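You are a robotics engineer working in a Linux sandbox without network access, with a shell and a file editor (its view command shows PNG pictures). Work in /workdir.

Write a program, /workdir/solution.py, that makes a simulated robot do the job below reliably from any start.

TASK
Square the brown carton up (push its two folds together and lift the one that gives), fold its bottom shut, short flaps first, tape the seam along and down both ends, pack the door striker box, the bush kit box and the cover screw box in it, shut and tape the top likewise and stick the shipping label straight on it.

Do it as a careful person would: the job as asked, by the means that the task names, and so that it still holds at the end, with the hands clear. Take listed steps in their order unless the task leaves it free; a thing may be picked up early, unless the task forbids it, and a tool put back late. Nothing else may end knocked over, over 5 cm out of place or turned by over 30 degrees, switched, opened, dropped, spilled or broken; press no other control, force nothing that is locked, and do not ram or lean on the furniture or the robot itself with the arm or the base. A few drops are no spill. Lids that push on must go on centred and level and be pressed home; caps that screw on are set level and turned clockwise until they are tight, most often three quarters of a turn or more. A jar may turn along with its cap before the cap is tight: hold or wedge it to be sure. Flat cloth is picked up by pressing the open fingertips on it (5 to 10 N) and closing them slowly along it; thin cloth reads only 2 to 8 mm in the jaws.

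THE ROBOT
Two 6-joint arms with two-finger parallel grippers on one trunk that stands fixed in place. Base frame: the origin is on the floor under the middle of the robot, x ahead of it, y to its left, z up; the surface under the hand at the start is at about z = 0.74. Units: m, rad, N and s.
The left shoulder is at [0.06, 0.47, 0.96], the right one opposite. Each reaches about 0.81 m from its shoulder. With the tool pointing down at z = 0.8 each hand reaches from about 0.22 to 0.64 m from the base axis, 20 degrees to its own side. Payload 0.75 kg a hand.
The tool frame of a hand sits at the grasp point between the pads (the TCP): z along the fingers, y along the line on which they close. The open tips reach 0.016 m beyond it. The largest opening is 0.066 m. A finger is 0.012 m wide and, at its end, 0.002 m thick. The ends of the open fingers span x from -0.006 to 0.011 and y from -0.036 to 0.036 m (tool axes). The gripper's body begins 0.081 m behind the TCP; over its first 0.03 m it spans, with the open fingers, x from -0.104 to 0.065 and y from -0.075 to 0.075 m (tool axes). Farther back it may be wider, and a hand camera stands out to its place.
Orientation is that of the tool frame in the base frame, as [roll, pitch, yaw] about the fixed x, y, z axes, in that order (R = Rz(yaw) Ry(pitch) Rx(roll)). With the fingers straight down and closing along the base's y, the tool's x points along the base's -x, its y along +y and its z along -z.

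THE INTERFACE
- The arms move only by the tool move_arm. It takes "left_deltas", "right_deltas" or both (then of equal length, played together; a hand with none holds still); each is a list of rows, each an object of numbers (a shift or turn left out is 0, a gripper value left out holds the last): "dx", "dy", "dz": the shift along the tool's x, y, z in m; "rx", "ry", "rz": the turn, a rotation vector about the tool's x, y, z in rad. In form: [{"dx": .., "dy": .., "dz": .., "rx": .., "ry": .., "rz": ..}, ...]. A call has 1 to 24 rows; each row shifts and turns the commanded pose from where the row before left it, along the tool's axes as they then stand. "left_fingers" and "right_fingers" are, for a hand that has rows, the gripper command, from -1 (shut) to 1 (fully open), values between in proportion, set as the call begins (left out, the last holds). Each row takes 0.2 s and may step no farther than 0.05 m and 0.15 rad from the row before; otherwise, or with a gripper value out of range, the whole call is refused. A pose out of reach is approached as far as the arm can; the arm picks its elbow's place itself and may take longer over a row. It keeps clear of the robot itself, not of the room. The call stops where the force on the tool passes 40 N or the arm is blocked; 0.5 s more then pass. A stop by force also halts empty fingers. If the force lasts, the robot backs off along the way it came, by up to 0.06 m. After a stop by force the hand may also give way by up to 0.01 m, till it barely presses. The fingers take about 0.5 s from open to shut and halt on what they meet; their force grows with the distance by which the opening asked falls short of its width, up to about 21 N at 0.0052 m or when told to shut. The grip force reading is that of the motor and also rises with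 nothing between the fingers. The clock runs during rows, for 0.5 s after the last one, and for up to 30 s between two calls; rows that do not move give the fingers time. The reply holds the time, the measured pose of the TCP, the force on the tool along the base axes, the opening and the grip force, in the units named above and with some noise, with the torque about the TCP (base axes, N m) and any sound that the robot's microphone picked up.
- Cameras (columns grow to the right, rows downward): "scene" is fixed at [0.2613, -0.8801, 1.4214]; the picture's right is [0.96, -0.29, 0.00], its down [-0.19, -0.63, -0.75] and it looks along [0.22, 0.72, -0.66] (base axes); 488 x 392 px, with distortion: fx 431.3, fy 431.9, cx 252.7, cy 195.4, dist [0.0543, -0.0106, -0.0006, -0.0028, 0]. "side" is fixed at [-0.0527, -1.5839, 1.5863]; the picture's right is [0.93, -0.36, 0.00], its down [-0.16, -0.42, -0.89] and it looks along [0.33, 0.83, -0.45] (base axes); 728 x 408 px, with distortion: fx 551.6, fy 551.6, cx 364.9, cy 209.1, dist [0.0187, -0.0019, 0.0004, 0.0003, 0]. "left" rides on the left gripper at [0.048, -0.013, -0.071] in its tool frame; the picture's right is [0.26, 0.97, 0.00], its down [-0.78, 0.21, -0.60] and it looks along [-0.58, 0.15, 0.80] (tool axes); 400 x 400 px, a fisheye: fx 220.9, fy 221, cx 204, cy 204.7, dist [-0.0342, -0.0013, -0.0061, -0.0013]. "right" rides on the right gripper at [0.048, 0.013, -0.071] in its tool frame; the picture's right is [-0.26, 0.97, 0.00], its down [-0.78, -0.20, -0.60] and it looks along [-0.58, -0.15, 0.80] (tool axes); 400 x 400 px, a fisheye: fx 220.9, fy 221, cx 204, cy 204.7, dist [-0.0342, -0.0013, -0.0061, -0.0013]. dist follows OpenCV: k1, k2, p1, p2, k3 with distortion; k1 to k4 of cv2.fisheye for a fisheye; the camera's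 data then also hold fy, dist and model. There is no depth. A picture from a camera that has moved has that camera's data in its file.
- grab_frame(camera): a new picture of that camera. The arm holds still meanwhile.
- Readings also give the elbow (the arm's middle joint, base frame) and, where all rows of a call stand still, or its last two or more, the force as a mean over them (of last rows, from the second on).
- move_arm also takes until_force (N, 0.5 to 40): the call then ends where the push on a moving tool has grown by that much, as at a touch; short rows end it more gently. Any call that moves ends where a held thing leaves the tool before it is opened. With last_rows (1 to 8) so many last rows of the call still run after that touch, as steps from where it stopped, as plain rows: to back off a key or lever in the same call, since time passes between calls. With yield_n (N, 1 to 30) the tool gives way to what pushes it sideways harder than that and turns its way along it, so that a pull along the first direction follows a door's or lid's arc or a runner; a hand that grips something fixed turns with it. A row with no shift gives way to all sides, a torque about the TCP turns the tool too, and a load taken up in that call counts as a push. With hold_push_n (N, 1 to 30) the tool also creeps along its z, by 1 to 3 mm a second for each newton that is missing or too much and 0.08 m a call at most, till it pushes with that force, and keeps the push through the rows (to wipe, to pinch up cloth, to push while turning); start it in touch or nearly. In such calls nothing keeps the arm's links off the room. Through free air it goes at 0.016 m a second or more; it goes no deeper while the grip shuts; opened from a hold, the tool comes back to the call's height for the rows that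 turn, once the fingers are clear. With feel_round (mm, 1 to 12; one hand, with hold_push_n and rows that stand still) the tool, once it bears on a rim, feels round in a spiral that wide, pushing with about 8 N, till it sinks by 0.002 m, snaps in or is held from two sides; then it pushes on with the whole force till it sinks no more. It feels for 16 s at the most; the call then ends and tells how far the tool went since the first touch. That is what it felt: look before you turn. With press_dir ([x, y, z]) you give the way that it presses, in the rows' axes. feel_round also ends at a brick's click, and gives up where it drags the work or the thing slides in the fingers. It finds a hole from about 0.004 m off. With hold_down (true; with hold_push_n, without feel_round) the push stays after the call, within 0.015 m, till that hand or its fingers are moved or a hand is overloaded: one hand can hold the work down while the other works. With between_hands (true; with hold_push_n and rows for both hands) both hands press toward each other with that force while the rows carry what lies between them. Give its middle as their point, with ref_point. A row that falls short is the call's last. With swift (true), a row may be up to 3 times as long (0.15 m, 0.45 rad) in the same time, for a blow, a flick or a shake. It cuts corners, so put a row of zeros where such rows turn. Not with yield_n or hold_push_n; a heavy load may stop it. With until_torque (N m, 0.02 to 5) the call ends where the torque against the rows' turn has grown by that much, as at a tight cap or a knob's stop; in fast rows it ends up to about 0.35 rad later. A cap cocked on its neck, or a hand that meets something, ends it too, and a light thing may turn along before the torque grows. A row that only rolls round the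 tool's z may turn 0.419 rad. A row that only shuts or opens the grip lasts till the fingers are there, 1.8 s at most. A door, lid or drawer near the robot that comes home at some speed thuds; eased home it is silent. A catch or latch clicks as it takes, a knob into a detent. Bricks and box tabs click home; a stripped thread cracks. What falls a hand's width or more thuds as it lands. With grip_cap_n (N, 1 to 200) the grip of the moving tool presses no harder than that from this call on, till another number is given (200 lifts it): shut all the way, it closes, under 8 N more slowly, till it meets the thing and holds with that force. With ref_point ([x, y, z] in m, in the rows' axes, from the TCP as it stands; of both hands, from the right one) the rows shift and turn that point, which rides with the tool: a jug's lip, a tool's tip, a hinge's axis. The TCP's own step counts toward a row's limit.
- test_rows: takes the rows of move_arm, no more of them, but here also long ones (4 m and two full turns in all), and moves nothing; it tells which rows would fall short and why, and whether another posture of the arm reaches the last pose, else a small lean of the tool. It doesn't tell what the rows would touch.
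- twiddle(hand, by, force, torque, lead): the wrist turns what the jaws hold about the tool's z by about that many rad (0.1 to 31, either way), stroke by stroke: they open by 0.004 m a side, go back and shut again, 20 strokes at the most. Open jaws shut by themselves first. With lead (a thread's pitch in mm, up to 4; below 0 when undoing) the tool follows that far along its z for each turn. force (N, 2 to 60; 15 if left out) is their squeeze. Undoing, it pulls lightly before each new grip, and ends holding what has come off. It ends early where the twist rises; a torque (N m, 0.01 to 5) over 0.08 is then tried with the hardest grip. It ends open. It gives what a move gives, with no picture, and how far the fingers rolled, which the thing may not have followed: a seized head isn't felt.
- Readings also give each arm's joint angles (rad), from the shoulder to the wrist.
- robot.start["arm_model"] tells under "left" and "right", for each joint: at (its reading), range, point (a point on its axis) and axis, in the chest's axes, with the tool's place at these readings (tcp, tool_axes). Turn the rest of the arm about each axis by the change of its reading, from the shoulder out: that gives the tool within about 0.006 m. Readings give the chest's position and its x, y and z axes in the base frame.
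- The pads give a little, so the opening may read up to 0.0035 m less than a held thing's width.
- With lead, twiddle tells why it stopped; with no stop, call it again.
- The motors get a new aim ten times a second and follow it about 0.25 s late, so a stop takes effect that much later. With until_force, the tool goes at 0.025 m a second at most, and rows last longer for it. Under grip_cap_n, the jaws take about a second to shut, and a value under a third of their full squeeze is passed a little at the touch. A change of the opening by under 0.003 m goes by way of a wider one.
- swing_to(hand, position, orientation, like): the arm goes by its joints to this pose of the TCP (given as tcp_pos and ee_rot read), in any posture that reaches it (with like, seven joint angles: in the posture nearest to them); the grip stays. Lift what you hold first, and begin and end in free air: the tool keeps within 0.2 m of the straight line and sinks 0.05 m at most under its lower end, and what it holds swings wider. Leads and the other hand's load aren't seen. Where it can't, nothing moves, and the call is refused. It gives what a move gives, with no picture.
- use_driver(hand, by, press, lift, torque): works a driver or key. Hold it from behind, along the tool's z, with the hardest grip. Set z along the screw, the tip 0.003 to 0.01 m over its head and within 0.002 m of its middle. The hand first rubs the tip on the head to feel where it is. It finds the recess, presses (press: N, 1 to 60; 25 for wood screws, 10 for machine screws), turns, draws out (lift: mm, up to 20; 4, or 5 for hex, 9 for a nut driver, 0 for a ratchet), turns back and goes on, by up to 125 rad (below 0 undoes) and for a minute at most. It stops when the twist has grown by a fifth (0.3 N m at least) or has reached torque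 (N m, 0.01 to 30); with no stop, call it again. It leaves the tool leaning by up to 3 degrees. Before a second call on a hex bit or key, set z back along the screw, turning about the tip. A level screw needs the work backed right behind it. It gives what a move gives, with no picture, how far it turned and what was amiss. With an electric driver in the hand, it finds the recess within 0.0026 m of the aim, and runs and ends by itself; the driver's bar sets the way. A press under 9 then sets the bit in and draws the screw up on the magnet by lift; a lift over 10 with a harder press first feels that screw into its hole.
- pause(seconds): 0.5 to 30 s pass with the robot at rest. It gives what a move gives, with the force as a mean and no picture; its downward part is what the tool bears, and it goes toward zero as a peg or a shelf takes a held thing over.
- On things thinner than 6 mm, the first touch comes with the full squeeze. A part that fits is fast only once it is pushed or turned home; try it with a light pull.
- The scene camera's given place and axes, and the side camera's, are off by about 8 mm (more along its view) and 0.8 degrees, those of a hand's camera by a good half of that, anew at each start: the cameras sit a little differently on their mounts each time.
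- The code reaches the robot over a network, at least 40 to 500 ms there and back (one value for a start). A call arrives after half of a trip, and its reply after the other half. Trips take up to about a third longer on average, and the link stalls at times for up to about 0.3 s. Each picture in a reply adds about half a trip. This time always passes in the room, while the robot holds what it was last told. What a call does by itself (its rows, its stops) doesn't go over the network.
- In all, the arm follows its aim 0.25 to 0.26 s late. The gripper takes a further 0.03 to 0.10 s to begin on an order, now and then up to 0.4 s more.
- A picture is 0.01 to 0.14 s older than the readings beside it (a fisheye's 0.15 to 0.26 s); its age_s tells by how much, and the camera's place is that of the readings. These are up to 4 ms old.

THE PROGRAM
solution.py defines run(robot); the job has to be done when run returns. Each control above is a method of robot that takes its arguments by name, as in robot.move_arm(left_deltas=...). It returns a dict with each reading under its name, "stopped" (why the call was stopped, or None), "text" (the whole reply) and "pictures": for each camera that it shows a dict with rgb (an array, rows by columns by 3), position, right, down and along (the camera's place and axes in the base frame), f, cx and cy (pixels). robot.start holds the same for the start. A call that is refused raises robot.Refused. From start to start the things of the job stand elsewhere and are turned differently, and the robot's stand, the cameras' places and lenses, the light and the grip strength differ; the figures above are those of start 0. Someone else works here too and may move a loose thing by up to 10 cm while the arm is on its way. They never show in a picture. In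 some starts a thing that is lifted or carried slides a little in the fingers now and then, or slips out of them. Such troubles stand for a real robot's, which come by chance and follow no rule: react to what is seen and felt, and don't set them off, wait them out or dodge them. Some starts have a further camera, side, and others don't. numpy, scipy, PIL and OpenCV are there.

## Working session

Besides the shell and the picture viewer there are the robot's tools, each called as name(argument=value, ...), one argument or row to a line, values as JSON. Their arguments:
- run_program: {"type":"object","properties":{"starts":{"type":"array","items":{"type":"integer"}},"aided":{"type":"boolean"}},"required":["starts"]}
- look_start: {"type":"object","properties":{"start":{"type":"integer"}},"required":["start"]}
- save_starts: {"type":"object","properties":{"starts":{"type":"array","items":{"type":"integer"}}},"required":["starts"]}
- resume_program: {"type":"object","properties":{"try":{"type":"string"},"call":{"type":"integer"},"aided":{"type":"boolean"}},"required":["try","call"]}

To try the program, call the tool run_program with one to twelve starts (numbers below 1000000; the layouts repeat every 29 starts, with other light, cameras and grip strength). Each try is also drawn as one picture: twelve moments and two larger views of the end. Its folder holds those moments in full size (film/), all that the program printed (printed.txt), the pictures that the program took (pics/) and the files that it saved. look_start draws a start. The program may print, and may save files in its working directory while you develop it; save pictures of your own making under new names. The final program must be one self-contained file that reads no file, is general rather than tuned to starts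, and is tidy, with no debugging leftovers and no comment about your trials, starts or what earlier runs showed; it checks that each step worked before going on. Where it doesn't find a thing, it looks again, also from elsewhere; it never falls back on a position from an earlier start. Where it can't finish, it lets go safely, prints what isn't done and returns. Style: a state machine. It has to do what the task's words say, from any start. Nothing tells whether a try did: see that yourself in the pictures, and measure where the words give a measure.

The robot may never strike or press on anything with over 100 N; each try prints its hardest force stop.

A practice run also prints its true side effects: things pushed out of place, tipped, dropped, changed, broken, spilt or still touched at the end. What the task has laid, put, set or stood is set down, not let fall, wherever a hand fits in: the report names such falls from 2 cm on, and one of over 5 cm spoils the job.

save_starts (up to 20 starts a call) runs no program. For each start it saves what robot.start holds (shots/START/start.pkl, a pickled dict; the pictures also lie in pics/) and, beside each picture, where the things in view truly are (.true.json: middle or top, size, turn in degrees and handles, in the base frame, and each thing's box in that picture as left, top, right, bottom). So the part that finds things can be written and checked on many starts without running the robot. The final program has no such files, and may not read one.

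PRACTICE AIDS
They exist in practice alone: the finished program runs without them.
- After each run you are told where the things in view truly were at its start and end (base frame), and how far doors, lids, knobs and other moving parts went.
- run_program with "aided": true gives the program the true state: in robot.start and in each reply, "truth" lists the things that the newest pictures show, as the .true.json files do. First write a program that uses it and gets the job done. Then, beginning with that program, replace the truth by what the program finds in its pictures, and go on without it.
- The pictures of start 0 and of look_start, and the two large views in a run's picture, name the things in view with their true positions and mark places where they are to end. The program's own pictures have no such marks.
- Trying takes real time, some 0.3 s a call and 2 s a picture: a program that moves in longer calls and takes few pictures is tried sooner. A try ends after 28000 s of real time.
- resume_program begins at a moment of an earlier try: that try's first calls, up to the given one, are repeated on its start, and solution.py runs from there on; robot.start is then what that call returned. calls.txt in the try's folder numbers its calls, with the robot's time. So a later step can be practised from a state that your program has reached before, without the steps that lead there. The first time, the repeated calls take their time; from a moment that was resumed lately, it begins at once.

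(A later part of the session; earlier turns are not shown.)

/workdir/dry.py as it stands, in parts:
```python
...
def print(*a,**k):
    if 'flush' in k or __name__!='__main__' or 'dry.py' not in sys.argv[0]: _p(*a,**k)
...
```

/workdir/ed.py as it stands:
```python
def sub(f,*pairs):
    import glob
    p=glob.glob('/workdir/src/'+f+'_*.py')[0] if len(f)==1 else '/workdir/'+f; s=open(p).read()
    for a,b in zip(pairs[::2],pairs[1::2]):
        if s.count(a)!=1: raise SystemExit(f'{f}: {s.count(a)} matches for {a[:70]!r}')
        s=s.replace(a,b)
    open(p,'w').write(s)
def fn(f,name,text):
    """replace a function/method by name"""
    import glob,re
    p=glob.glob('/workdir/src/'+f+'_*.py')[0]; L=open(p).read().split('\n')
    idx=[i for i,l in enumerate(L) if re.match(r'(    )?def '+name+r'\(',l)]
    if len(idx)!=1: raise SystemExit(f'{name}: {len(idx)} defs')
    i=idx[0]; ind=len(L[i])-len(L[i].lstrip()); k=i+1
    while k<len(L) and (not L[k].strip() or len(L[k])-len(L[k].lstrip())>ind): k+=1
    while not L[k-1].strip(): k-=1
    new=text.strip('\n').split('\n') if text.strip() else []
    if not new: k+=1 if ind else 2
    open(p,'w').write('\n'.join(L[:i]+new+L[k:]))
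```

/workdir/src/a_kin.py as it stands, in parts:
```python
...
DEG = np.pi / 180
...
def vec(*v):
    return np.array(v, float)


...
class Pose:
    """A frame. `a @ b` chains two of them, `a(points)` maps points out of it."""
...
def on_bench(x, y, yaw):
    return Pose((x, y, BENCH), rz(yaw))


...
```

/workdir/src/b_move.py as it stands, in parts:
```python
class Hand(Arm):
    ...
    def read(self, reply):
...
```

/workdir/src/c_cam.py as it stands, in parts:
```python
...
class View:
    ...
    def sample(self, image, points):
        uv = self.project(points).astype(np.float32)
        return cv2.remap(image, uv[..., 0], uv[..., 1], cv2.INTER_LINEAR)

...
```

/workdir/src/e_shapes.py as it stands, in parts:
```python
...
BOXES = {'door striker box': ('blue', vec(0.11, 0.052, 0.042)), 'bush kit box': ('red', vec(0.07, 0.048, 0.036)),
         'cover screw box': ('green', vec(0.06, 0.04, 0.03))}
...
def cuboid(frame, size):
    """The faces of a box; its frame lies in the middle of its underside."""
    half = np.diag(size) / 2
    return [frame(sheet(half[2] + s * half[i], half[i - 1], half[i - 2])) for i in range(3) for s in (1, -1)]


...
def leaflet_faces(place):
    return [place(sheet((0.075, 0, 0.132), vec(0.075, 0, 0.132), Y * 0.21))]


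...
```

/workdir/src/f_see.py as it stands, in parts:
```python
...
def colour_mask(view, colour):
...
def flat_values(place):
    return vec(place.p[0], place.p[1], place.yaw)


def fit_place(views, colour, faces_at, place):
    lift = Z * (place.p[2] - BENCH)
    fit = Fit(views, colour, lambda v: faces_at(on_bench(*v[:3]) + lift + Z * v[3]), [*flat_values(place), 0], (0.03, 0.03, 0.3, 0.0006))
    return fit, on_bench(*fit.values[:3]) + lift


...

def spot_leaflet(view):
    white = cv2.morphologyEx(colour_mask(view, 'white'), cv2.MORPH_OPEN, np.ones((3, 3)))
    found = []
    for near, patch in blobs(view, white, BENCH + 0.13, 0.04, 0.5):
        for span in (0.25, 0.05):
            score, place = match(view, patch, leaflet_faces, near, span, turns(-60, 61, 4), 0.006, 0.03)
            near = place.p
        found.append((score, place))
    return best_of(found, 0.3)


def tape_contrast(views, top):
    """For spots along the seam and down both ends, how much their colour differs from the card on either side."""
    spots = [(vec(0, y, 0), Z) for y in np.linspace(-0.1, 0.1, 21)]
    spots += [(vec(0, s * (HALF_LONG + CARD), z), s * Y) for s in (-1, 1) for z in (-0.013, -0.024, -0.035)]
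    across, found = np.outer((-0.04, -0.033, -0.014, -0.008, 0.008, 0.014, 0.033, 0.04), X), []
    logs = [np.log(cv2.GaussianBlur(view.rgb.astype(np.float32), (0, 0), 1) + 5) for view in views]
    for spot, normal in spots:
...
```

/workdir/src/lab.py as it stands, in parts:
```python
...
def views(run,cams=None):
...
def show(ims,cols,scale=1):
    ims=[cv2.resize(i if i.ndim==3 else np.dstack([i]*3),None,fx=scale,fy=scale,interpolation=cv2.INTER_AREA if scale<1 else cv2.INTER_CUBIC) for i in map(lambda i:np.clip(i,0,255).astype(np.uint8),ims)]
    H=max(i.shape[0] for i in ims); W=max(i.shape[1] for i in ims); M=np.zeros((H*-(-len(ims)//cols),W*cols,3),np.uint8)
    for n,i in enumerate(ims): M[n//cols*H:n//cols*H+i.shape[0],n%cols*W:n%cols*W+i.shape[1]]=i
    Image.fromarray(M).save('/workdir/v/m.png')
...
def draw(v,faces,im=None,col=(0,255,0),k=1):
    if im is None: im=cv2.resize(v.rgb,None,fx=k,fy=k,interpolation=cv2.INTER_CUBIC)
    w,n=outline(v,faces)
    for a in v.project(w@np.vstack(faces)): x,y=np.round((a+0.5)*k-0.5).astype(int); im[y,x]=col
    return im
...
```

```bash
cd /workdir; export OMP_NUM_THREADS=1 OPENBLAS_NUM_THREADS=1; python3 - <<'E'
from ed import *
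fn('f','spot_leaflet','''
def spot_leaflet(view):
    """The leaflet stands up, so it is matched in the picture itself: white within its rim, not white around it."""
    white = cv2.morphologyEx(colour_mask(view, 'white'), cv2.MORPH_OPEN, np.ones((3, 3)))
    for contour in cv2.findContours(white, cv2.RETR_EXTERNAL, cv2.CHAIN_APPROX_SIMPLE)[0]:
        cv2.fillConvexPoly(white, cv2.convexHull(contour), 1)
    corners = leaflet_faces(Pose())[0]
    rim = np.linspace(corners, np.roll(corners, 1, 0), 8, endpoint=False).reshape(-1, 3) - corners.mean(0)
    spots = corners.mean(0) + np.vstack([rim * size for size in (0.4, 0.8, 0.95, 1.05, 1.2)])
    weights = np.repeat((1, 1, 1, -1, -1), len(rim)) / (3 * len(rim))
    best = vec(0.75, -0.15, 0)
    for span in (0.4, 0.12, 0.03):
        options = best + np.array(list(product(np.linspace(-span, span, 15), repeat=3))) * (0.6, 1, 2)
        scores = view.sample(white, np.array([on_bench(*option)(spots) for option in options])) @ weights
        best = options[scores.argmax()]
    return on_bench(*best) if scores.max() > 0.8 else None
''')
E
head -c 3000 runs/096_start70/out.txt; cat pv.py | head -30; python3 - <<'E'
exec(open('src/lab.py').read())
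V=views('096_70')
print([(v.n,v.cam) for v in V[18:]])
E
```

```text
[1] survey #0 t0 r0
  learnt (-8,8)-0.1 (9,4,0,-74,50,-68,-3,-1,-3,-4,9,-4,-2,4,3,-5) (1,5,5,35,35,20,3,1,1,2,-4,6,-2,-5,-3,0)
  #66 measure tape gun True (530,-556) 10 err (-4,10)0.2
  #69 measure label True (578,21) -6 err (-12,10)-0.4
  #72 measure door striker box True (468,17) 89 err (-12,8)-0.9
  #75 measure bush kit box True (606,147) -5 err (-13,10)-1.9
  #78 measure cover screw box True (367,154) 135 err (-12,7)-0.3
[2] make_room #78 t150 r145
  #82 measure cover screw box True (367,154) 134 err (-12,7)-0.9
[3] make_room #93 t180 r174
  #99 measure door striker box False (468,17) 89 err (-12,8)-0.9
  #102 measure door striker box True (471,17) 90 err (-9,8)0.2
  #106 measure door striker box False (471,17) 90 err (-9,8)0.2
  #109 measure door striker box True (471,17) 90 err (-9,8)0.2
  #113 measure door striker box False (471,17) 90 err (-9,8)0.2
  #116 measure door striker box True (471,18) 90 err (-9,9)0.3
  #120 measure door striker box False (471,18) 90 err (-9,9)0.3
  #123 measure door striker box True (471,18) 90 err (-9,9)0.3
  #127 measure door striker box False (471,18) 90 err (-9,9)0.3
  #130 measure door striker box True (471,18) 90 err (-9,9)0.3
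make_room: the door striker box does not keep its place
   at Trouble [('make_room', 121), ('park', 195), ('pick', 230)]
  #136 T yaw-90 tilt0 in[0.406,-0.22,0.818] lw=2 rw=2
[4] trouble #136
[5] recover #136 t234 r223
  #148 measure flat carton True (443,-213) -90 err (-8,8)-0.3
[6] make_room #148 t250 r234
  #152 measure door striker box False (471,18) 90 err (-9,9)0.3
  #155 measure door striker box True (471,17) 90 err (-9,8)0.2
  #159 measure door striker box False (471,17) 90 err (-9,8)0.2
  #162 measure door striker box True (471,17) 90 err (-9,8)0.3
  #166 measure door striker box False (471,17) 90 err (-9,8)0.3
  #169 measure door striker box True (471,18) 90 err (-9,9)0.3
  #173 measure door striker box False (471,18) 90 err (-9,9)0.3
  #176 measure door striker box True (471,18) 90 err (-9,9)0.2
  #180 measure door striker box False (471,18) 90 err (-9,9)0.2
  #183 measure door striker box True (471,17) 90 err (-9,8)0.3
make_room: the door striker box does not keep its place
   at Trouble [('make_room', 121), ('park', 195), ('pick', 230)]
  #189 T yaw-90 tilt0 in[0.406,-0.22,0.818] lw=2 rw=2
[7] trouble #189
[8] recover #189 t300 r282
  #200 measure flat carton True (444,-213) -90 err (-7,8)-0.3
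[9] make_room #200 t314 r295
  #204 measure door striker box False (471,17) 90 err (-9,8)0.3
  #207 measure door striker box True (471,17) 90 err (-9,8)0.3
  #211 measure door striker box False (471,17) 90 err (-9,8)0.3
  #214 measure door striker box True (471,17) 90 err (-9,8)0.3
  #218 measure door striker box False (471,17) 90 err (-9,8)0.3
  #221 measure door striker box True (471,17) 90 err (-9,8)0.3
  #225 measure door striker box False (471,17) 90 err (-9,8)0.3
  #228 measure door striker box True (471,17) 90 err (-9,8)0.3
  #232 measure door striker box False (471,17) 90 e#!/usr/bin/env python3
# pv.py RUN COLS SCALE n[:x0,y0,x1,y1] ... | a-b | state[:cam] : shows logged pictures by call number
import sys,glob,pickle,numpy as np,cv2,re
from PIL import Image
r=sys.argv[1]; d,=glob.glob(f'/workdir/runs/{r.replace("_","_start")}'+('' if '_' in r else '_*')); L=pickle.load(open(d+'/log.pkl','rb')); ims=[]; k=float(sys.argv[3])
for a in sys.argv[4:]:
    a,_,c=a.partition(':')
    if re.match(r'\d',a): lo,hi=map(int,(a.split('-')*2)[:2]); S=[l for l in L if lo<=l['n']<=hi]
    else: S=[l for l in L if l['state']==a]
    if c.isalpha(): S=[l for l in S if l['cam']==c]; c=''
    for l in S:
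        im=l['pic']['rgb']
        if c: x0,y0,x1,y1=map(int,c.split(',')); im=im[y0:y1,x0:x1]
        z=k*400/im.shape[1]; im=cv2.resize(np.ascontiguousarray(im),None,fx=z,fy=z,interpolation=cv2.INTER_CUBIC if z>1 else cv2.INTER_AREA)
        cv2.putText(im,f"{l['n']} {l['cam']}",(2,12),0,0.45,(255,255,0)); ims.append(im)
cols=min(int(sys.argv[2]),len(ims)); H=max(i.shape[0] for i in ims); W=max(i.shape[1] for i in ims); M=np.zeros((H*-(-len(ims)//cols),W*cols,3),np.uint8)
for n,i in enumerate(ims): M[n//cols*H:n//cols*H+i.shape[0],n%cols*W:n%cols*W+i.shape[1]]=i
Image.fromarray(M).save('/workdir/v/m.png')
[(69, 'left'), (72, 'right'), (75, 'left'), (78, 'left'), (82, 'left'), (99, 'left'), (102, 'left'), (106, 'left'), (109, 'left'), (113, 'left'), (116, 'left'), (120, 'left'), (123, 'left'), (127, 'left'), (130, 'left'), (131, 'scene'), (132, 'side'), (134, 'left'), (136, 'right'), (145, 'left'), (148, 'right'), (152, 'left'), (155, 'left'), (159, 'left'), (162, 'left'), (166, 'left'), (169, 'left'), (173, 'left'), (176, 'left'), (180, 'left'), (183, 'left'), (184, 'scene'), (185, 'side'), (187, 'left'), (189, 'right'), (197, 'left'), (200, 'right'), (204, 'left'), (207, 'left'), (211, 'left'), (214, 'left'), (218, 'left'), (221, 'left'), (225, 'left'), (228, 'left'), (232, 'left'), (235, 'left'), (236, 'scene'), (237, 'side'), (239, 'left'), (241, 'right'), (249, 'left'), (252, 'right'), (256, 'left'), (259, 'left'), (263, 'left'), (266, 'left'), (270, 'left'), (273, 'left'), (277, 'left'), (280, 'left'), (284, 'left'), (287, 'left'), (288, 'scene'), (289, 'side'), (291, 'left'), (293, 'right'), (301, 'left'), (304, 'right')]
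```

```bash
cd /workdir; export OMP_NUM_THREADS=1 OPENBLAS_NUM_THREADS=1; python3 - <<'E'
exec(open('src/lab.py').read())
V={v.n:v for v in views('096_70')}
ims=[]
for n in (99,102):
    v=V[n]; size=BOXES['door striker box'][1]
    fit,p=fit_place([v],'blue',lambda p:cuboid(p,size),on_bench(.471,.017,90*DEG))
    print(fit.share,fit.doubt,fit.counts,flat_values(p))
    ims.append(draw(v,cuboid(p,size),k=2))
show(ims,2,0.9)
E
grep -v "measure" runs/096_start83/out.txt | head -20; grep -B6 -A3 "fingers missed" runs/096_start8[36]/out.txt | cut -c1-200
```

```text
0.4864864864864865 [0.00016955 0.00043702 0.00370684 0.00058969] [296] [0.47074241 0.02168516 1.58105674]
1.0 [0.00013253 0.00027435 0.00313848 0.00045596] [326] [0.47090477 0.0173588  1.57471814]
[1] survey #0 t0 r0
  learnt (4,-2)-0.2 (-14,1,7,46,-9,26,5,2,-1,-4,-5,5,1,-3,-4,-5) (-1,0,-7,-7,-28,12,-5,-2,-3,1,2,3,2,-3,-2,-10)
[2] make_room #83 t179 r171
[3] make_room #98 t217 r203
make_room: the fingers missed the door striker box
   at Trouble [('make_room', 121), ('park', 195), ('pick', 237)]
  #111 T yaw-103 tilt0 in[0.385,-0.154,0.818] lw=2 rw=2
[4] trouble #111
[5] recover #111 t235 r221
[6] make_room #122 t252 r232
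[7] make_room #142 t292 r274
[8] make_room #157 t325 r301
[9] make_room #171 t351 r324
[10] square_up #171 t351 r325
   miss 2.1 0.7
   miss -0.3 0.7
6 8 10 16 24 32 45 59 71
[11] break_creases #200 t405 r385
[12] set_at_station #206 t418 r401
  #213 carton True (375,-90) -1.4 op88 (0,0,-1,-1) | T yaw-91 tilt90 in[0.371,-0.091,0.911] lw=92.8 rw=92.8
runs/096_start83/out.txt-  #80 measure bush kit box True (402,192) 42 err (5,-2)-0.4
runs/096_start83/out.txt-  #83 measure cover screw box True (511,288) 136 err (6,-1)2.4
runs/096_start83/out.txt-[2] make_room #83 t179 r171
runs/096_start83/out.txt-  #87 measure bush kit box True (401,194) 42 err (4,0)-0.5
runs/096_start83/out.txt-[3] make_room #98 t217 r203
runs/096_start83/out.txt-  #102 measure door striker box True (332,66) 32 err (4,-2)-0.6
runs/096_start83/out.txt:make_room: the fingers missed the door striker box
runs/096_start83/out.txt-   at Trouble [('make_room', 121), ('park', 195), ('pick', 237)]
runs/096_start83/out.txt-  #111 T yaw-103 tilt0 in[0.385,-0.154,0.818] lw=2 rw=2
runs/096_start83/out.txt-[4] trouble #111
--
runs/096_start86/out.txt-  #75 measure bush kit box True (529,105) 14 err (-1,-1)-0.7
runs/096_start86/out.txt-  #78 measure cover screw box True (389,160) 133 err (-1,-2)-0.4
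runs/096_start86/out.txt-[2] make_room #78 t157 r157
runs/096_start86/out.txt-  #82 measure door striker box True (307,130) 86 err (0,-1)-0.1
runs/096_start86/out.txt-[3] make_room #91 t192 r186
runs/096_start86/out.txt-  #95 measure cover screw box True (389,160) 132 err (-1,-2)-0.9
runs/096_start86/out.txt:make_room: the fingers missed the cover screw box
runs/096_start86/out.txt-   at Trouble [('make_room', 121), ('park', 195), ('pick', 237)]
runs/096_start86/out.txt-  #104 T yaw-97 tilt0 in[0.372,-0.084,0.818] lw=2 rw=2
runs/096_start86/out.txt-[4] trouble #104
```

View /workdir/v/m.png

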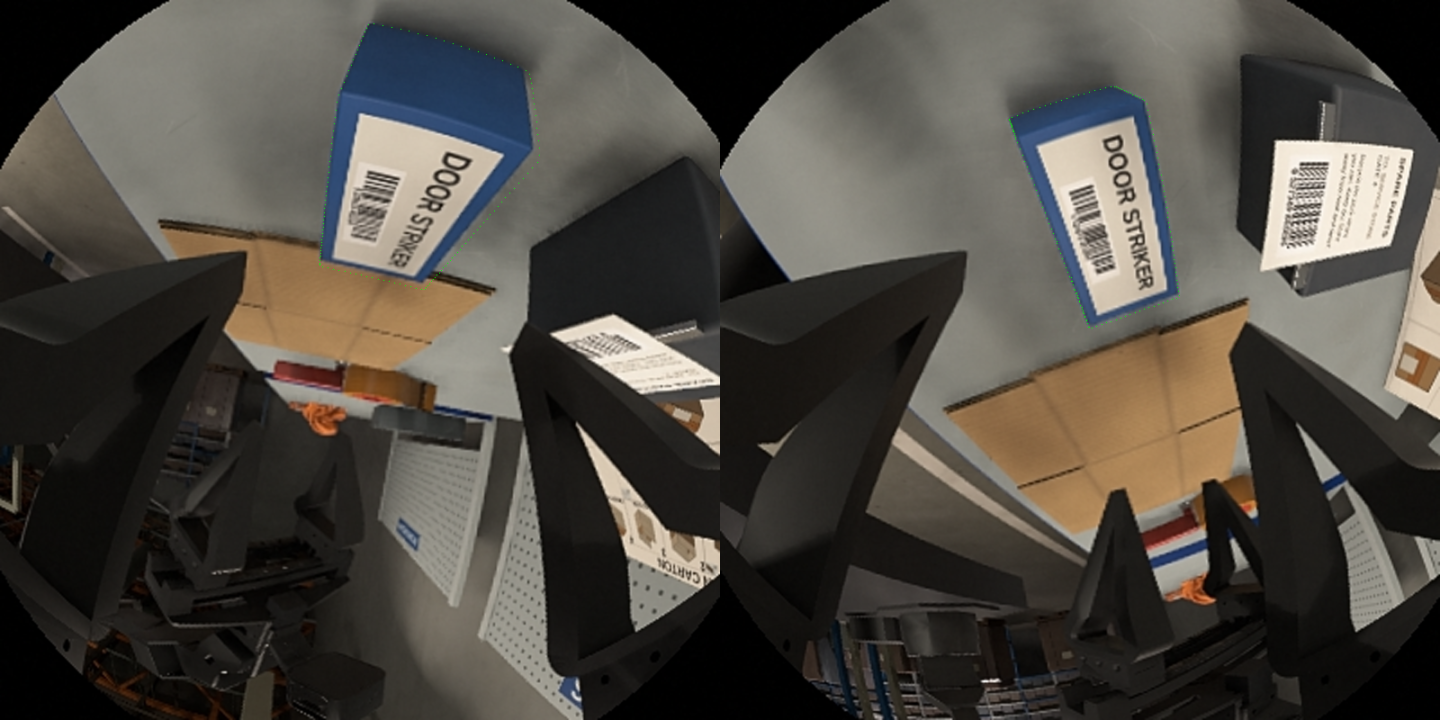

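```bash
cd /workdir; grep -A9 "fingers missed" runs/096_start8[36]/out.txt | grep measure | cut -c1-200; echo; grep -v "measure\|in hand" runs/096_start77/out.txt | sed -n '/turn_over/,$p' | cut -c1-220 | head -90
```

```text
runs/096_start83/out.txt-  #122 measure flat carton True (432,-166) -103 err (4,-2)-0.2
runs/096_start83/out.txt-  #126 measure door striker box True (398,38) 40 err (3,-2)0.1
runs/096_start83/out.txt-  #130 measure door striker box True (398,38) 40 err (3,-2)-0.3
runs/096_start86/out.txt-  #115 measure flat carton True (415,-90) -98 err (-2,-1)-0.7
runs/096_start86/out.txt-  #119 measure cover screw box True (403,224) 140 err (0,-2)0.2
runs/096_start86/out.txt-  #123 measure cover screw box True (403,224) 140 err (0,-2)-0.1

[19] turn_over #353 t562 r675
   at Trouble [('turn_over', 733), ('clamp_along', 402), ('go', -1132)]
  #370 T yaw-84 tilt90 ftf=1.2 lw=87.8 rbf=89.8 rw=87.8
[20] trouble #370
[21] recover #370 t597 r717
[22] turn_over #375 t603 r723
[23] pack #387 t639 r763
  #394 carton True (393,121) 9.7 op87 (1,0,0,1) | T yaw-79 tilt90 btf=1.2 fbf=90.1 in[0.392,0.127,0.748] ltf=65.6 lw=87.8 rbf=89.8 rw=87.8
[24] pack #417 t685 r807
  #424 carton True (394,117) 9.9 op88 (-1,0,0,1) | T yaw-79 tilt90 btf=1.2 in[0.393,0.125,0.748] lbf=89.8 ltf=65.6 lw=87.8 rbf=89.8 rw=87.8
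   inside 421
[25] pack #446 t733 r854
  #453 carton True (392,125) 9.4 op88 (1,3,0,1) | T yaw-80 tilt90 btf=1.2 fbf=90.1 lbf=89.8 ltf=64.2 lw=87.8 rbf=89.7 rw=87.8
pack: the cover screw box cannot be gripped where it is
   at Trouble [('pack', 754), ('park', 195), ('pick', 223)]
  #470 T yaw-80 tilt90 btf=1.2 lbf=89.8 ltf=64.2 lw=87.8 rbf=89.7 rw=87.8
[26] trouble #470
[27] recover #470 t762 r886
[28] pack #475 t767 r891
  #482 carton True (392,125) 10.2 op89 (1,0,0,0) | T yaw-80 tilt90 btf=1.2 fbf=90.1 lbf=89.8 ltf=64.2 lw=87.8 rbf=89.7 rw=87.8
[29] pack #497 t794 r919
  #504 carton True (393,124) 9.7 op88 (1,0,-1,1) | T yaw-80 tilt90 btf=1.1 fbf=90.1 lbf=89.7 ltf=64.2 lw=87.8 rbf=89.7 rw=87.8
   inside 226
[30] pack #525 t838 r967
  #532 carton True (389,140) 7.0 op87 (-1,0,-1,0) | T yaw-82 tilt90 bbf=90 btf=1.1 fbf=90 lbf=89.7 ltf=65.6 lw=87.8 rbf=89.7 rw=87.8
[31] pack #547 t866 r996
  #554 carton True (388,140) 6.9 op88 (1,0,1,0) | T yaw-82 tilt90 btf=1.1 fbf=90 in[0.387,0.147,0.748] lbf=89.7 ltf=65.6 lw=87.8 rbf=89.7 rw=87.8
[32] pack #573 t899 r1028
  #580 carton True (389,140) 6.9 op88 (1,0,1,0) | T yaw-82 tilt90 btf=1.1 fbf=90 lbf=89.7 ltf=65.6 lw=87.8 rbf=89.7 rw=87.8
pack: the bush kit box cannot be gripped where it is
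   at Trouble [('pack', 754), ('park', 195), ('pick', 223)]
  #591 T yaw-82 tilt90 btf=1.1 lbf=89.7 ltf=65.6 lw=87.8 rbf=89.7 rw=87.8
[33] trouble #591
[34] recover #591 t920 r1048
[35] pack #596 t925 r1052
  #603 carton True (389,140) 6.9 op88 (1,0,0,0) | T yaw-82 tilt90 btf=1.1 fbf=90 lbf=89.7 ltf=65.6 lw=87.8 rbf=89.7 rw=87.8
[36] pack #618 t955 r1081
  #625 carton True (389,140) 7.0 op88 (1,0,0,0) | T yaw-82 tilt90 btf=1.1 fbf=90 lbf=89.7 ltf=65.6 lw=87.8 rbf=89.7 rw=87.8
[37] pack #640 t984 r1107
  #647 carton True (388,140) 6.8 op88 (1,0,1,0) | T yaw-82 tilt90 btf=1.1 fbf=90 lbf=89.7 ltf=65.6 lw=87.8 rbf=89.7 rw=87.8
[38] pack #662 t1012 r1136
  #669 carton True (389,140) 6.9 op88 (1,0,1,0) | T yaw-82 tilt90 btf=1.1 fbf=90 lbf=89.7 ltf=65.6 lw=87.8 rbf=89.7 rw=87.8
[39] pack #684 t1041 r1162
  #691 carton True (389,140) 6.9 op88 (1,0,0,0) | T yaw-82 tilt90 btf=1.1 fbf=90 lbf=89.7 ltf=65.6 lw=87.8 rbf=89.7 rw=87.8
[40] pack #706 t1070 r1189
  #713 carton True (388,140) 6.7 op88 (1,0,1,0) | T yaw-82 tilt90 btf=1.1 fbf=90 lbf=89.7 ltf=65.6 lw=87.8 rbf=89.7 rw=87.8
[41] pack #728 t1100 r1220
  #735 carton True (388,140) 7.0 op88 (1,0,1,0) | T yaw-82 tilt90 btf=1.1 fbf=90 lbf=89.7 ltf=65.6 lw=87.8 rbf=89.7 rw=87.8
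[42] pack #748 t1128 r1248
  #755 carton True (389,140) 7.0 op88 (1,0,1,0) | T yaw-82 tilt90 btf=1.1 fbf=90 lbf=89.7 ltf=65.6 lw=87.8 rbf=89.7 rw=87.8
[43] pack #770 t1157 r1278
  #777 carton True (388,140) 6.8 op88 (1,0,1,0) | T yaw-82 tilt90 btf=1.1 fbf=90 lbf=89.7 ltf=65.6 lw=87.8 rbf=89.7 rw=87.8
[44] pack #791 t1186 r1306
  #798 carton True (389,140) 7.0 op88 (1,0,0,0) | T yaw-82 tilt90 btf=1.1 fbf=90 lbf=89.7 ltf=65.6 lw=87.8 rbf=89.7 rw=87.8
[45] pack #813 t1215 r1332
  #820 carton True (389,140) 7.0 op88 (1,0,1,0) | T yaw-82 tilt90 btf=1.1 fbf=90 lbf=89.7 ltf=65.6 lw=87.8 rbf=89.7 rw=87.8
[46] pack #835 t1245 r1362
  #842 carton True (389,140) 6.8 op88 (1,0,1,0) | T yaw-82 tilt90 btf=1.1 fbf=90 lbf=89.7 ltf=65.6 lw=87.8 rbf=89.7 rw=87.8
[47] pack #855 t1272 r1390
  #862 carton True (388,140) 6.8 op88 (1,0,1,0) | T yaw-82 tilt90 btf=1.1 fbf=90 lbf=89.7 ltf=65.6 lw=87.8 rbf=89.7 rw=87.8
[48] pack #877 t1302 r1418
[49] give_up #877 t1302 r1418
END t1314 r1427 left: 4
```

```bash
cd /workdir; cat src/h_poses.py; cat src/b_move.py
```

```text
# ---------------------------------------------------------------- where the hands go

STATION = on_bench(0.375, -0.09, 30 * DEG)      # where both arms reach all of the seam
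STANDING = on_bench(0.375, -0.09, 0)            # where the carton is first stood up
CLEARING = on_bench(0.42, -0.52, 45 * DEG)      # where there is room to turn a fallen gun
OUTER_LONG, MID_WIDE, FLOOR = HALF_LONG + CARD, HALF_WIDE + CARD / 2, 2 * CARD
SQUARING = ((2, 22), (6, 22), (10, 20), (15, 18), (22, 15), (30, 12), (45, 8), (60, 5), (72, 4))    # degrees, N
GUN_GRIP = Pose((-0.047, -0.018, 0.002), aim(180, 90))
NEAR_LEG = (-0.046, 50), (-0.037, 58), (-0.003, 75)     # the roller's height on an end wall, and the tilt at which
FAR_LEG = (-0.007, -76), (-0.048, -64)                  # the gun presses along its length and does not twist
ON_WALL, HOLDING = OUTER_LONG + 0.0115, 18      # the roller's place at the ends; the left hand's force meanwhile
FINGERTIPS = np.array([(0.0025 + x * (0.0085 + 0.29 * h), y * (0.002 + 0.46 * h), TIP[2] - h)
                       for h in np.linspace(0, 0.03, 31) for x in np.linspace(-1, 1, 17) for y in (-1, 1)])
LOW_AIMS = ((85, 0), (85, 90), (85, -90), (65, 90), (65, -90), (60, 0), (50, 90), (50, -90), (40, 0))     # dip, roll
FLAT_HALF = vec(HALF_LONG + HALF_WIDE, LONG_HINGE + FLAP, 0)


def own_end(hand, frame):
    """A carton's frame, turned so that y points to this hand's end."""
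    return frame @ Pose(R=rz(0 if hand.side == LEFT else np.pi))


def end_corner(dip):
    """The edge of the fingertips that leads when the hand dips."""
    return TIP + X * (-0.006 if dip > 0 else 0.011)


def nudging(point, inward, R):
    """Shut fingers, just clear of the bench, against a low edge at `point`; None if they would ride up on it."""
    skin = FINGERTIPS @ R.T
    height, lead = skin[:, 2] - skin[:, 2].min(), skin @ inward
    if lead[height < 0.008].max() - lead[height < 0.001].max() > 0.0065:
        return None
    side = np.cross(Z, inward)
    where = vec(point[0], point[1], BENCH + 0.0015)
    return Pose(where - inward * lead[height < 0.005].max() - side * (side @ R @ TIP) - Z * skin[:, 2].min(), R)


def edge_push(hand, places, spot, inward, dip, roll, force):
    """Fingers that come down beside a spot on the edge of a thing and go along with it through some places."""
    turned = [(place(spot), place.R @ inward) for place in places]
    poses = [nudging(point, way, aim(hand.heading(point), dip, roll)) for point, way in turned]
    if None in poses:
        return None
    before, after = poses[0] - turned[0][1] * 0.01, poses[-1] - turned[-1][1] * 0.008
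    return [before + Z * 0.05, before, poses[0], *(pose.pushing(way * force) for pose, (_, way) in zip(poses, turned)),
            poses[-1], after, after + Z * 0.07]


def fold_hold(hand, frame, opening, slant, force=0.0, out=0.0):
    """Shut fingers in the crease of one fold; `slant` is their angle to the long walls, in degrees."""
    corner = Y * HALF_LONG + vec(np.sin(opening * DEG), np.cos(opening * DEG), 0) * HALF_WIDE
    outward = unit(corner) * hand.sign
    R = axes(vec(-np.sin(slant * DEG), -hand.sign * np.cos(slant * DEG), 0), x=Z)
    pose = frame @ put(TIP + X * 0.0025, corner * hand.sign + outward * (0.002 + out), R)
    return pose.pushing(-force * frame.R @ outward)


def lying_hold(hand, place, opening, force=0.0, out=0.0):
    slant = 54 - 0.1 * opening if hand.side == LEFT else 68 - 0.55 * opening
    return fold_hold(hand, lying_frame(place, opening * DEG), opening, slant, force, out)


def standing_hold(hand, place, opening, force=0.0, out=0.0):
    """The carton stands bottom up; the line between the held folds keeps its direction as it opens."""
    def slope(a):
        return np.arctan2(HALF_WIDE * np.sin(a * DEG), HALF_LONG + HALF_WIDE * np.cos(a * DEG))

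    turn = slope(90) - slope(opening)
    frame = place @ Pose(Z * BOTTOM_UP, rz(turn) @ rx(np.pi))
    return fold_hold(hand, frame, opening, (15 if hand.side == LEFT else 0) - hand.sign * turn / DEG, force, out)


def standing_up(hand, flat, place):
    opening, force = SQUARING[-1]
    first = lying_frame(flat, opening * DEG)
    over, last = Pose(place(0, 0, 0.22), first.R), place @ Pose(Z * 0.2, rx(np.pi))
    lying, slant = lying_hold(hand, flat, opening, force), 20 if hand.side == LEFT else 10
    return [lying + Z * 0.1] + [fold_hold(hand, over.toward(last, s), 85, slant, force) for s in np.linspace(0, 1, 7)] \
        + [standing_hold(hand, place, 90, force)]


def clamp(hand, frame, force, dip, out=0.0):
    """Open fingers against a short wall; the frame is in the carton's middle."""
    s, edge = -hand.sign, end_corner(dip)
    pose = frame @ put(edge, (0, s * (OUTER_LONG + out), -edge[0]), aim(-90 * s, dip))
    return pose.pushing(-s * force * frame.R @ Y)


def clamped_way(hand, stages):
    """Comes down, clamps the carton, takes it through stages of (frame, force, dip) and leaves it."""
    (start, _, dip), (end, _, last_dip) = stages[0], stages[-1]
    return [clamp(hand, start, 0, dip, 0.05) + Z * 0.04, clamp(hand, start, 0, dip, 0.02), clamp(hand, start, 0, dip),
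            *(clamp(hand, *stage) for stage in stages), clamp(hand, end, 0, last_dip),
            clamp(hand, end, 0, last_dip, 0.025), clamp(hand, end, 0, last_dip, 0.06) + Z * 0.05]


def turning_over(hand, start, end, height):
    low, high = BOTTOM_UP - 0.012, UPRIGHT + 0.012
    turning = [(end @ Pose(Z * height, ry(-a * DEG)), 9, np.interp(a, (0, 150, 180), (25, -25, -45))) for a in range(0, 181, 15)]
    setting = [(end @ Pose(Z * (high + z), ry(np.pi)), force, -48) for z, force in ((0.012, 8), (0.002, 6))]
    return clamped_way(hand, [(start + Z * low, 9, 25), (start + Z * (low + 0.02), 9, 25), *turning, *setting])


def shifting(hand, start, end, middle, force):
    frames = [start.toward(end, s) + Z * (middle + 0.018) for s in np.linspace(0, 1, 5)]
    return clamped_way(hand, [(frame, force, 30) for frame in (frames[0] - Z * 0.008, *frames, frames[-1] - Z * 0.008)])


def short_flap(hand, top, angle, off=0.0):
    """Shut fingers on the outside of the short flap at this hand's end."""
    hinge = Pose((0, HALF_LONG, -0.005), rx(angle * DEG))
    dip = np.interp(angle, (0, 90, 135), (25, 48, 62))
    return own_end(hand, top) @ put(TIP, hinge(0, 0.007 + off, 0.06), aim(-90, dip, -45 * hand.sign))


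def pinch(hand, top, angle, out=0.0):
    """Fingers on the end of a long flap: the far one for the left hand, the near one for the right."""
    hinge = own_end(hand, top) @ Pose((MID_WIDE, 0, -0.002), ry(-angle * DEG))
    return hinge @ put(TIP, (0, 0.085 + out, 0.058), aim(-90, 1 + 4 * hand.sign))


def pinching(hand, top):
    return [pinch(hand, top, 0, 0.07) + Z * 0.02, pinch(hand, top, 0, 0.045), *(pinch(hand, top, a) for a in (0, 40, 80))]


def wedge(top, z):
    """Open fingers between the edges of the short flaps, to keep them down."""
    return top @ put(TIP, (-0.028, 0, z), aim(180, 96))


def seam_hold(top, angle, off=0.0, force=0.0):
    """One open finger of the left hand on the far flap; when that is shut, the other is on the near flap."""
    hinge = Pose((MID_WIDE, 0.07, -0.002), ry(-angle * DEG))
    pose = top @ put(TIP + Y * 0.034, hinge(0.002 + 0.005 * angle / 90 + off, 0, 0.044), aim(-90, 56))
    return pose.pushing(-force * top.R @ hinge.R @ X)


def side_hold(top):
    return top @ put(TIP, (0.055, 0.03, 0.001), aim(-150, 45))


def gun_on_seam(top, y, z, tilt):
    """The gun with its roller over the seam; `tilt` leans its nose from straight down toward +y."""
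    return top @ put(ROLLER, (0, y, z), rx(tilt * DEG) @ axes(-X, x=-Z))


def facing_end(hand, top):
    """From here a hand's camera sees the end wall between the open fingers."""
    return [own_end(hand, top) @ put(TIP, (0, OUTER_LONG + 0.07, 0.01), aim(-90, 55))]


def tipped(lying, angle):
    """The gun on its way from lying on its side to standing on its roll."""
    R = lying.R @ ry(angle * DEG / 4) @ rx(-angle * DEG)
    rim = HUB - Z * 0.024 + 0.053 * unit(vec(np.sin(angle * DEG / 4), np.sin(angle * DEG) + 1e-6, 0))
    gun = put(rim, lying(rim), R)
    feet = np.array([rim, (-0.04, 0.022, -GUN_HEIGHT), (0.05, 0.04, -GUN_HEIGHT), (0.15, -0.05, -GUN_HEIGHT)])
    return gun + Z * (BENCH - gun(feet)[:, 2].min())


def on_handle(rest, *grips):
    return [Pose(rest(along, GUN_GRIP.p[1], 0), aim(0, dip - np.arcsin(rest.R[2, 0]) / DEG, roll))
            for along, dip in grips for roll in (0, 180)]


def clearing_ways(place, rest):
    """Ways to slide a fallen gun to the clearing and to lean it, if it stands on edge, till it will lie hub up."""
    arrived, side = Pose(CLEARING.p, place.R), rest.R[1, 2]
    places = [arrived.toward(CLEARING, s) for s in np.linspace(0, 1, 5)]
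    places += [CLEARING @ put(-Y * side * 0.027, -Y * side * 0.027, rx(side * a)) for a in turns(15, 46, 15)]
    return [[place @ Pose(grip.p, rx(lean * DEG) @ grip.R), *(p @ grip for p in places)] for lean in (0, -15, 15, -30, 30)
            for grip in on_handle(rest, (-0.062, 72), (-0.062, 60), (-0.075, 90), (-0.09, 105))]


def flipping_ways(place):
    """Ways to lift a gun that lies hub down by its tail, so that it swings into line with the fingers, and to roll it over."""
    up = place.R @ vec(0.12, 0, 0.3)
    return [[place @ grip, *(place @ grip @ Pose(R=rz(s * a)) + up for a in turns(0, 181, 90)), place @ grip @ Pose(R=rz(np.pi)) + Z * 0.006]
            for grip in on_handle(HUB_DOWN, (-0.12, 50)) for s in (1, -1)]


def box_grip(size, way, dip, shift, skew=0):
    return Pose(R=rz(way * DEG)) @ put(TIP, (shift, 0, size[2] - 0.015), aim(skew, dip))


def aligned(grip):
    """A box turns square to the jaws as they shut on it."""
    return put(TIP, grip(TIP), rz(np.arctan(grip.R[0, 1] / grip.R[1, 1])) @ grip.R)


def packing_grips(size):
    """Grips with which the hand and its cameras fit between the upright flaps."""
    return [box_grip(size, way, 65, max(size[0] / 2 - 0.028, 0.005)) for way in (0, 180)]


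def fetching_grips(size):
    end = size[0] / 2 - 0.018
    return [box_grip(size, way, dip, shift, skew) for way in (0, 180) for skew in (0, -15, 15)
            for dip, shift in ((80, 0), (80, -0.018), (80, 0.018), (60, 0), (60, -0.018), (45, -end), (30, -end))]


def slot(carton, size, grip, y):
    """Where the hand lets a box go: as low as the flaps' rim lets its housing come. At the ends it leans inward."""
    tilt, forward = np.sign(y) * 19 * DEG, Pose(R=rz(0 if grip.R[0, 2] > 0 else np.pi)) @ grip
    lift = FLOOR + size[1] / 2 * abs(np.sin(tilt)) + 0.001
    pose = carton @ Pose((0.034 - forward(TIP)[0], y, lift), rx(tilt)) @ forward
    housing = pose([(-0.111, side, -0.093) for side in (-0.021, 0.021)])[:, 2].min()
    return pose + Z * max(0, BENCH + UPRIGHT + BOTTOM_UP - housing)


def label_grip(skew, roll):
    """Fingers on a corner of the label's free end, one above the other."""
    return put(TIP + X * 0.0025, LABEL_END + Y * 0.016, aim(skew, 0, roll))


def raised(label, tilt, lift=0.0, ahead=0.0):
    """The frame of a label whose free end is bent up and lifted."""
    return label @ put(LABEL_END, LABEL_END + (ahead, 0, lift), ry(tilt * DEG))


def peeling(feeder, grip, tilt):
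    label = feeder + Z * FEEDER[2]
    pose, back = raised(label, tilt) @ grip, -(label @ grip).R[:, 2]
    return [pose + back * 0.05 + Z * 0.04, pose + back * 0.035, pose,
            *(raised(label, tilt + 5, *lift) @ grip for lift in ((0.03, 0.005), (0.06, 0.02), (0.11, 0.01)))]


def label_seat(top):
    """Where the label belongs: on the middle of the far top flap, along the carton."""
    return top @ Pose(X * 0.038, rz(-np.pi / 2))


def laying(top, grip):
    low = raised(label_seat(top), 12, 0.016) @ grip
    return [low + Z * 0.06, low + Z * 0.025, low, low @ Pose(-Z * 0.045), low @ Pose(-Z * 0.07) + Z * 0.08]


def pat(top, x, z=0.0, force=0.0):
    return (label_seat(top) @ put(end_corner(60), (x, 0, z), aim(180, 60))).pushing(-force * Z)


def watching(top):
    """The right hand's way from where it sees the label to where it presses it."""
    return [label_seat(top) @ put(LENS[RIGHT].p, (0.15, 0, 0.2), aim(180, 58)), pat(top, 0.04, 0.03), pat(top, -0.045)]

class Hand(Arm):
    """An arm in use: what it reads, where it is meant to be and what it was last told."""

    def __init__(self, side, reply):
        super().__init__(side)
        self.carry()
        self.trim = np.zeros(6)
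        self.trail = np.zeros(6)
        self.push = np.zeros(3)
        self.read(reply)
        self.goal, self.told = self.q.copy(), self.reading

    def carry(self, held=np.zeros((0, 4)), load=(0.0, (0, 0, 0)), bears_at=TIP):
        """Sets what the hand holds: its shape, its load and the point with which it touches the work."""
        self.held, self.load, self.bears_at = held, load, bears_at

    def read(self, reply):
        s = self.side
        self.reading = Pose(reply[s + '_tcp_pos'], Rotation.from_euler('xyz', reply[s + '_ee_rot']).as_matrix())
        q = np.delete(np.array(reply[s + '_joint angles'], float), 2)
        J = self.jacobian(q)[:3]
        self.q = q + J.T @ np.linalg.solve(J @ J.T + 0.01 * np.eye(3), self.reading.p - self.read_pose(q).p)
        self.gap = reply[s + '_finger_gap']
        self.force = np.array(reply[s + '_contact_force'], float)

    @property
    def at(self):
        return self.true_pose(self.q)

    @property
    def aim(self):
        return self.true_pose(self.goal).pushing(self.push)

    @property
    def busy(self):
        return len(self.held) > 0 or self.push.any()

    def start_afresh(self):
        """Takes the place where the hand has ended up for the one where it is meant to be."""
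        self.goal, self.trim, self.trail = self.q.copy(), np.zeros(6), np.zeros(6)
        self.told = self.command(self.goal)

    def command(self, q, push=np.zeros(3)):
        """The pose to ask for so that the joints, moving on from their last goal, come to rest at q."""
        self.trail = np.clip(self.trail + (q - self.goal) / 0.002, -1, 1)
        self.goal, self.push = q, push
        bearing = GIVE * (push @ self.jacobian(q, self.bears_at)[:3])
        return self.read_pose(q - self.sag(q, self.load) + bearing + STICTION * self.trail + self.trim)


class Body:
    """Moves the two hands along paths of true poses."""

    def __init__(self, robot):
        self.robot = robot
        self.reply, self.heard = robot.start, ''
        self.hands = {side: Hand(side, robot.start) for side in HANDS}
        self.left, self.right = self.hands[LEFT], self.hands[RIGHT]

    def take(self, reply, moved):
        self.reply = reply
        self.heard += reply['text'].partition('heard:')[2].partition('\n')[0]
        for hand in self.hands.values():
            hand.read(reply)
        if reply['stopped']:
            for hand in moved:
                hand.start_afresh()

    def play(self, tracks, grips=None, **options):
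        """Runs joint tracks ({hand: [(q, push), ...]}, of one length); False if the robot stopped on the way."""
        poses = {hand: [hand.told] + [hand.command(*step) for step in track] for hand, track in tracks.items()}
        rows = {hand: [] for hand in tracks}
        for i in range(1, len(next(iter(poses.values())))):
            parts = max(int(max(d / 0.049, a / 0.148)) + 1 for d, a in (p[i - 1].apart(p[i]) for p in poses.values()))
            for hand, p in poses.items():
                for k in range(parts):
                    step = p[i - 1].toward(p[i], k / parts).inv @ p[i - 1].toward(p[i], (k + 1) / parts)
                    values = map(float, [*step.p, *rotvec(step.R)])
                    rows[hand].append(dict(zip(('dx', 'dy', 'dz', 'rx', 'ry', 'rz'), values)))
        for hand, gap in (grips or {}).items():
            options[hand.side + '_fingers'] = float(np.clip(gap / 0.033 - 1, -1, 1))
        for hand, p in poses.items():
            hand.told = p[-1]
        for i in range(0, len(next(iter(rows.values()))), 24):
            deltas = {hand.side + '_deltas': r[i:i + 24] for hand, r in rows.items()}
            self.take(self.robot.move_arm(**deltas, **options), tracks)
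            if self.reply['stopped']:
                return False
        for hand in tracks:
            if 'out of reach' in self.reply['text'] and not hand.at.near(hand.aim, 0.04, 15):
                hand.start_afresh()
                raise Trouble(f'the {hand.side} hand has left its path')
        return True

    def tracks(self, paths, speed):
        """Joint tracks that follow straight lines through the given poses."""
        paths = {hand: [hand.aim] + (p if isinstance(p, list) else [p]) for hand, p in paths.items()}
        tracks = {hand: [(hand.goal, hand.push)] for hand in paths}
        for i in range(1, len(next(iter(paths.values())))):
            spans = [p[i - 1].apart(p[i]) for p in paths.values()]
            count = max(int(max(d / (0.2 * speed), a / min(0.14, 1.6 * speed)) - 1e-6) + 1 for d, a in spans)
            for hand, p in paths.items():
                for k in range(count):
                    pose = p[i - 1].toward(p[i], (k + 1) / count)
                    q = hand.follow(pose, tracks[hand][-1][0], hand.bears_at)
                    if q is None:
                        raise Trouble(f'the {hand.side} hand cannot follow its path at {pose.p.round(3)}')
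                    tracks[hand].append((q, pose.push))
        return {hand: track[1:] for hand, track in tracks.items()}

    def move(self, paths, speed=0.12, grips=None, **options):
        return self.play(self.tracks(paths, speed), grips, **options)

    def go(self, paths, speed=0.12, grips=None):
        """A move that must not be stopped."""
        if not self.move(paths, speed, grips):
            raise Trouble(f"a move was stopped: {self.reply['stopped']}")

    def grip(self, grips, rows=1, **options):
        return self.play({hand: [(hand.goal, hand.push)] * rows for hand in grips}, grips, **options)

    def wait(self, seconds):
        self.take(self.robot.pause(seconds=seconds), [])

    def settle(self, *hands):
        """Takes out what is left of the servo error of hands that touch nothing."""
        for _ in range(2):
            off = [hand for hand in hands if hand.at.apart(hand.aim)[0] > 0.0015]
            if not off:
                break
            for hand in off:
                hand.trim += np.clip(hand.goal - hand.q, -0.02, 0.02)
            self.play({hand: [(hand.goal, hand.push)] for hand in off})
```

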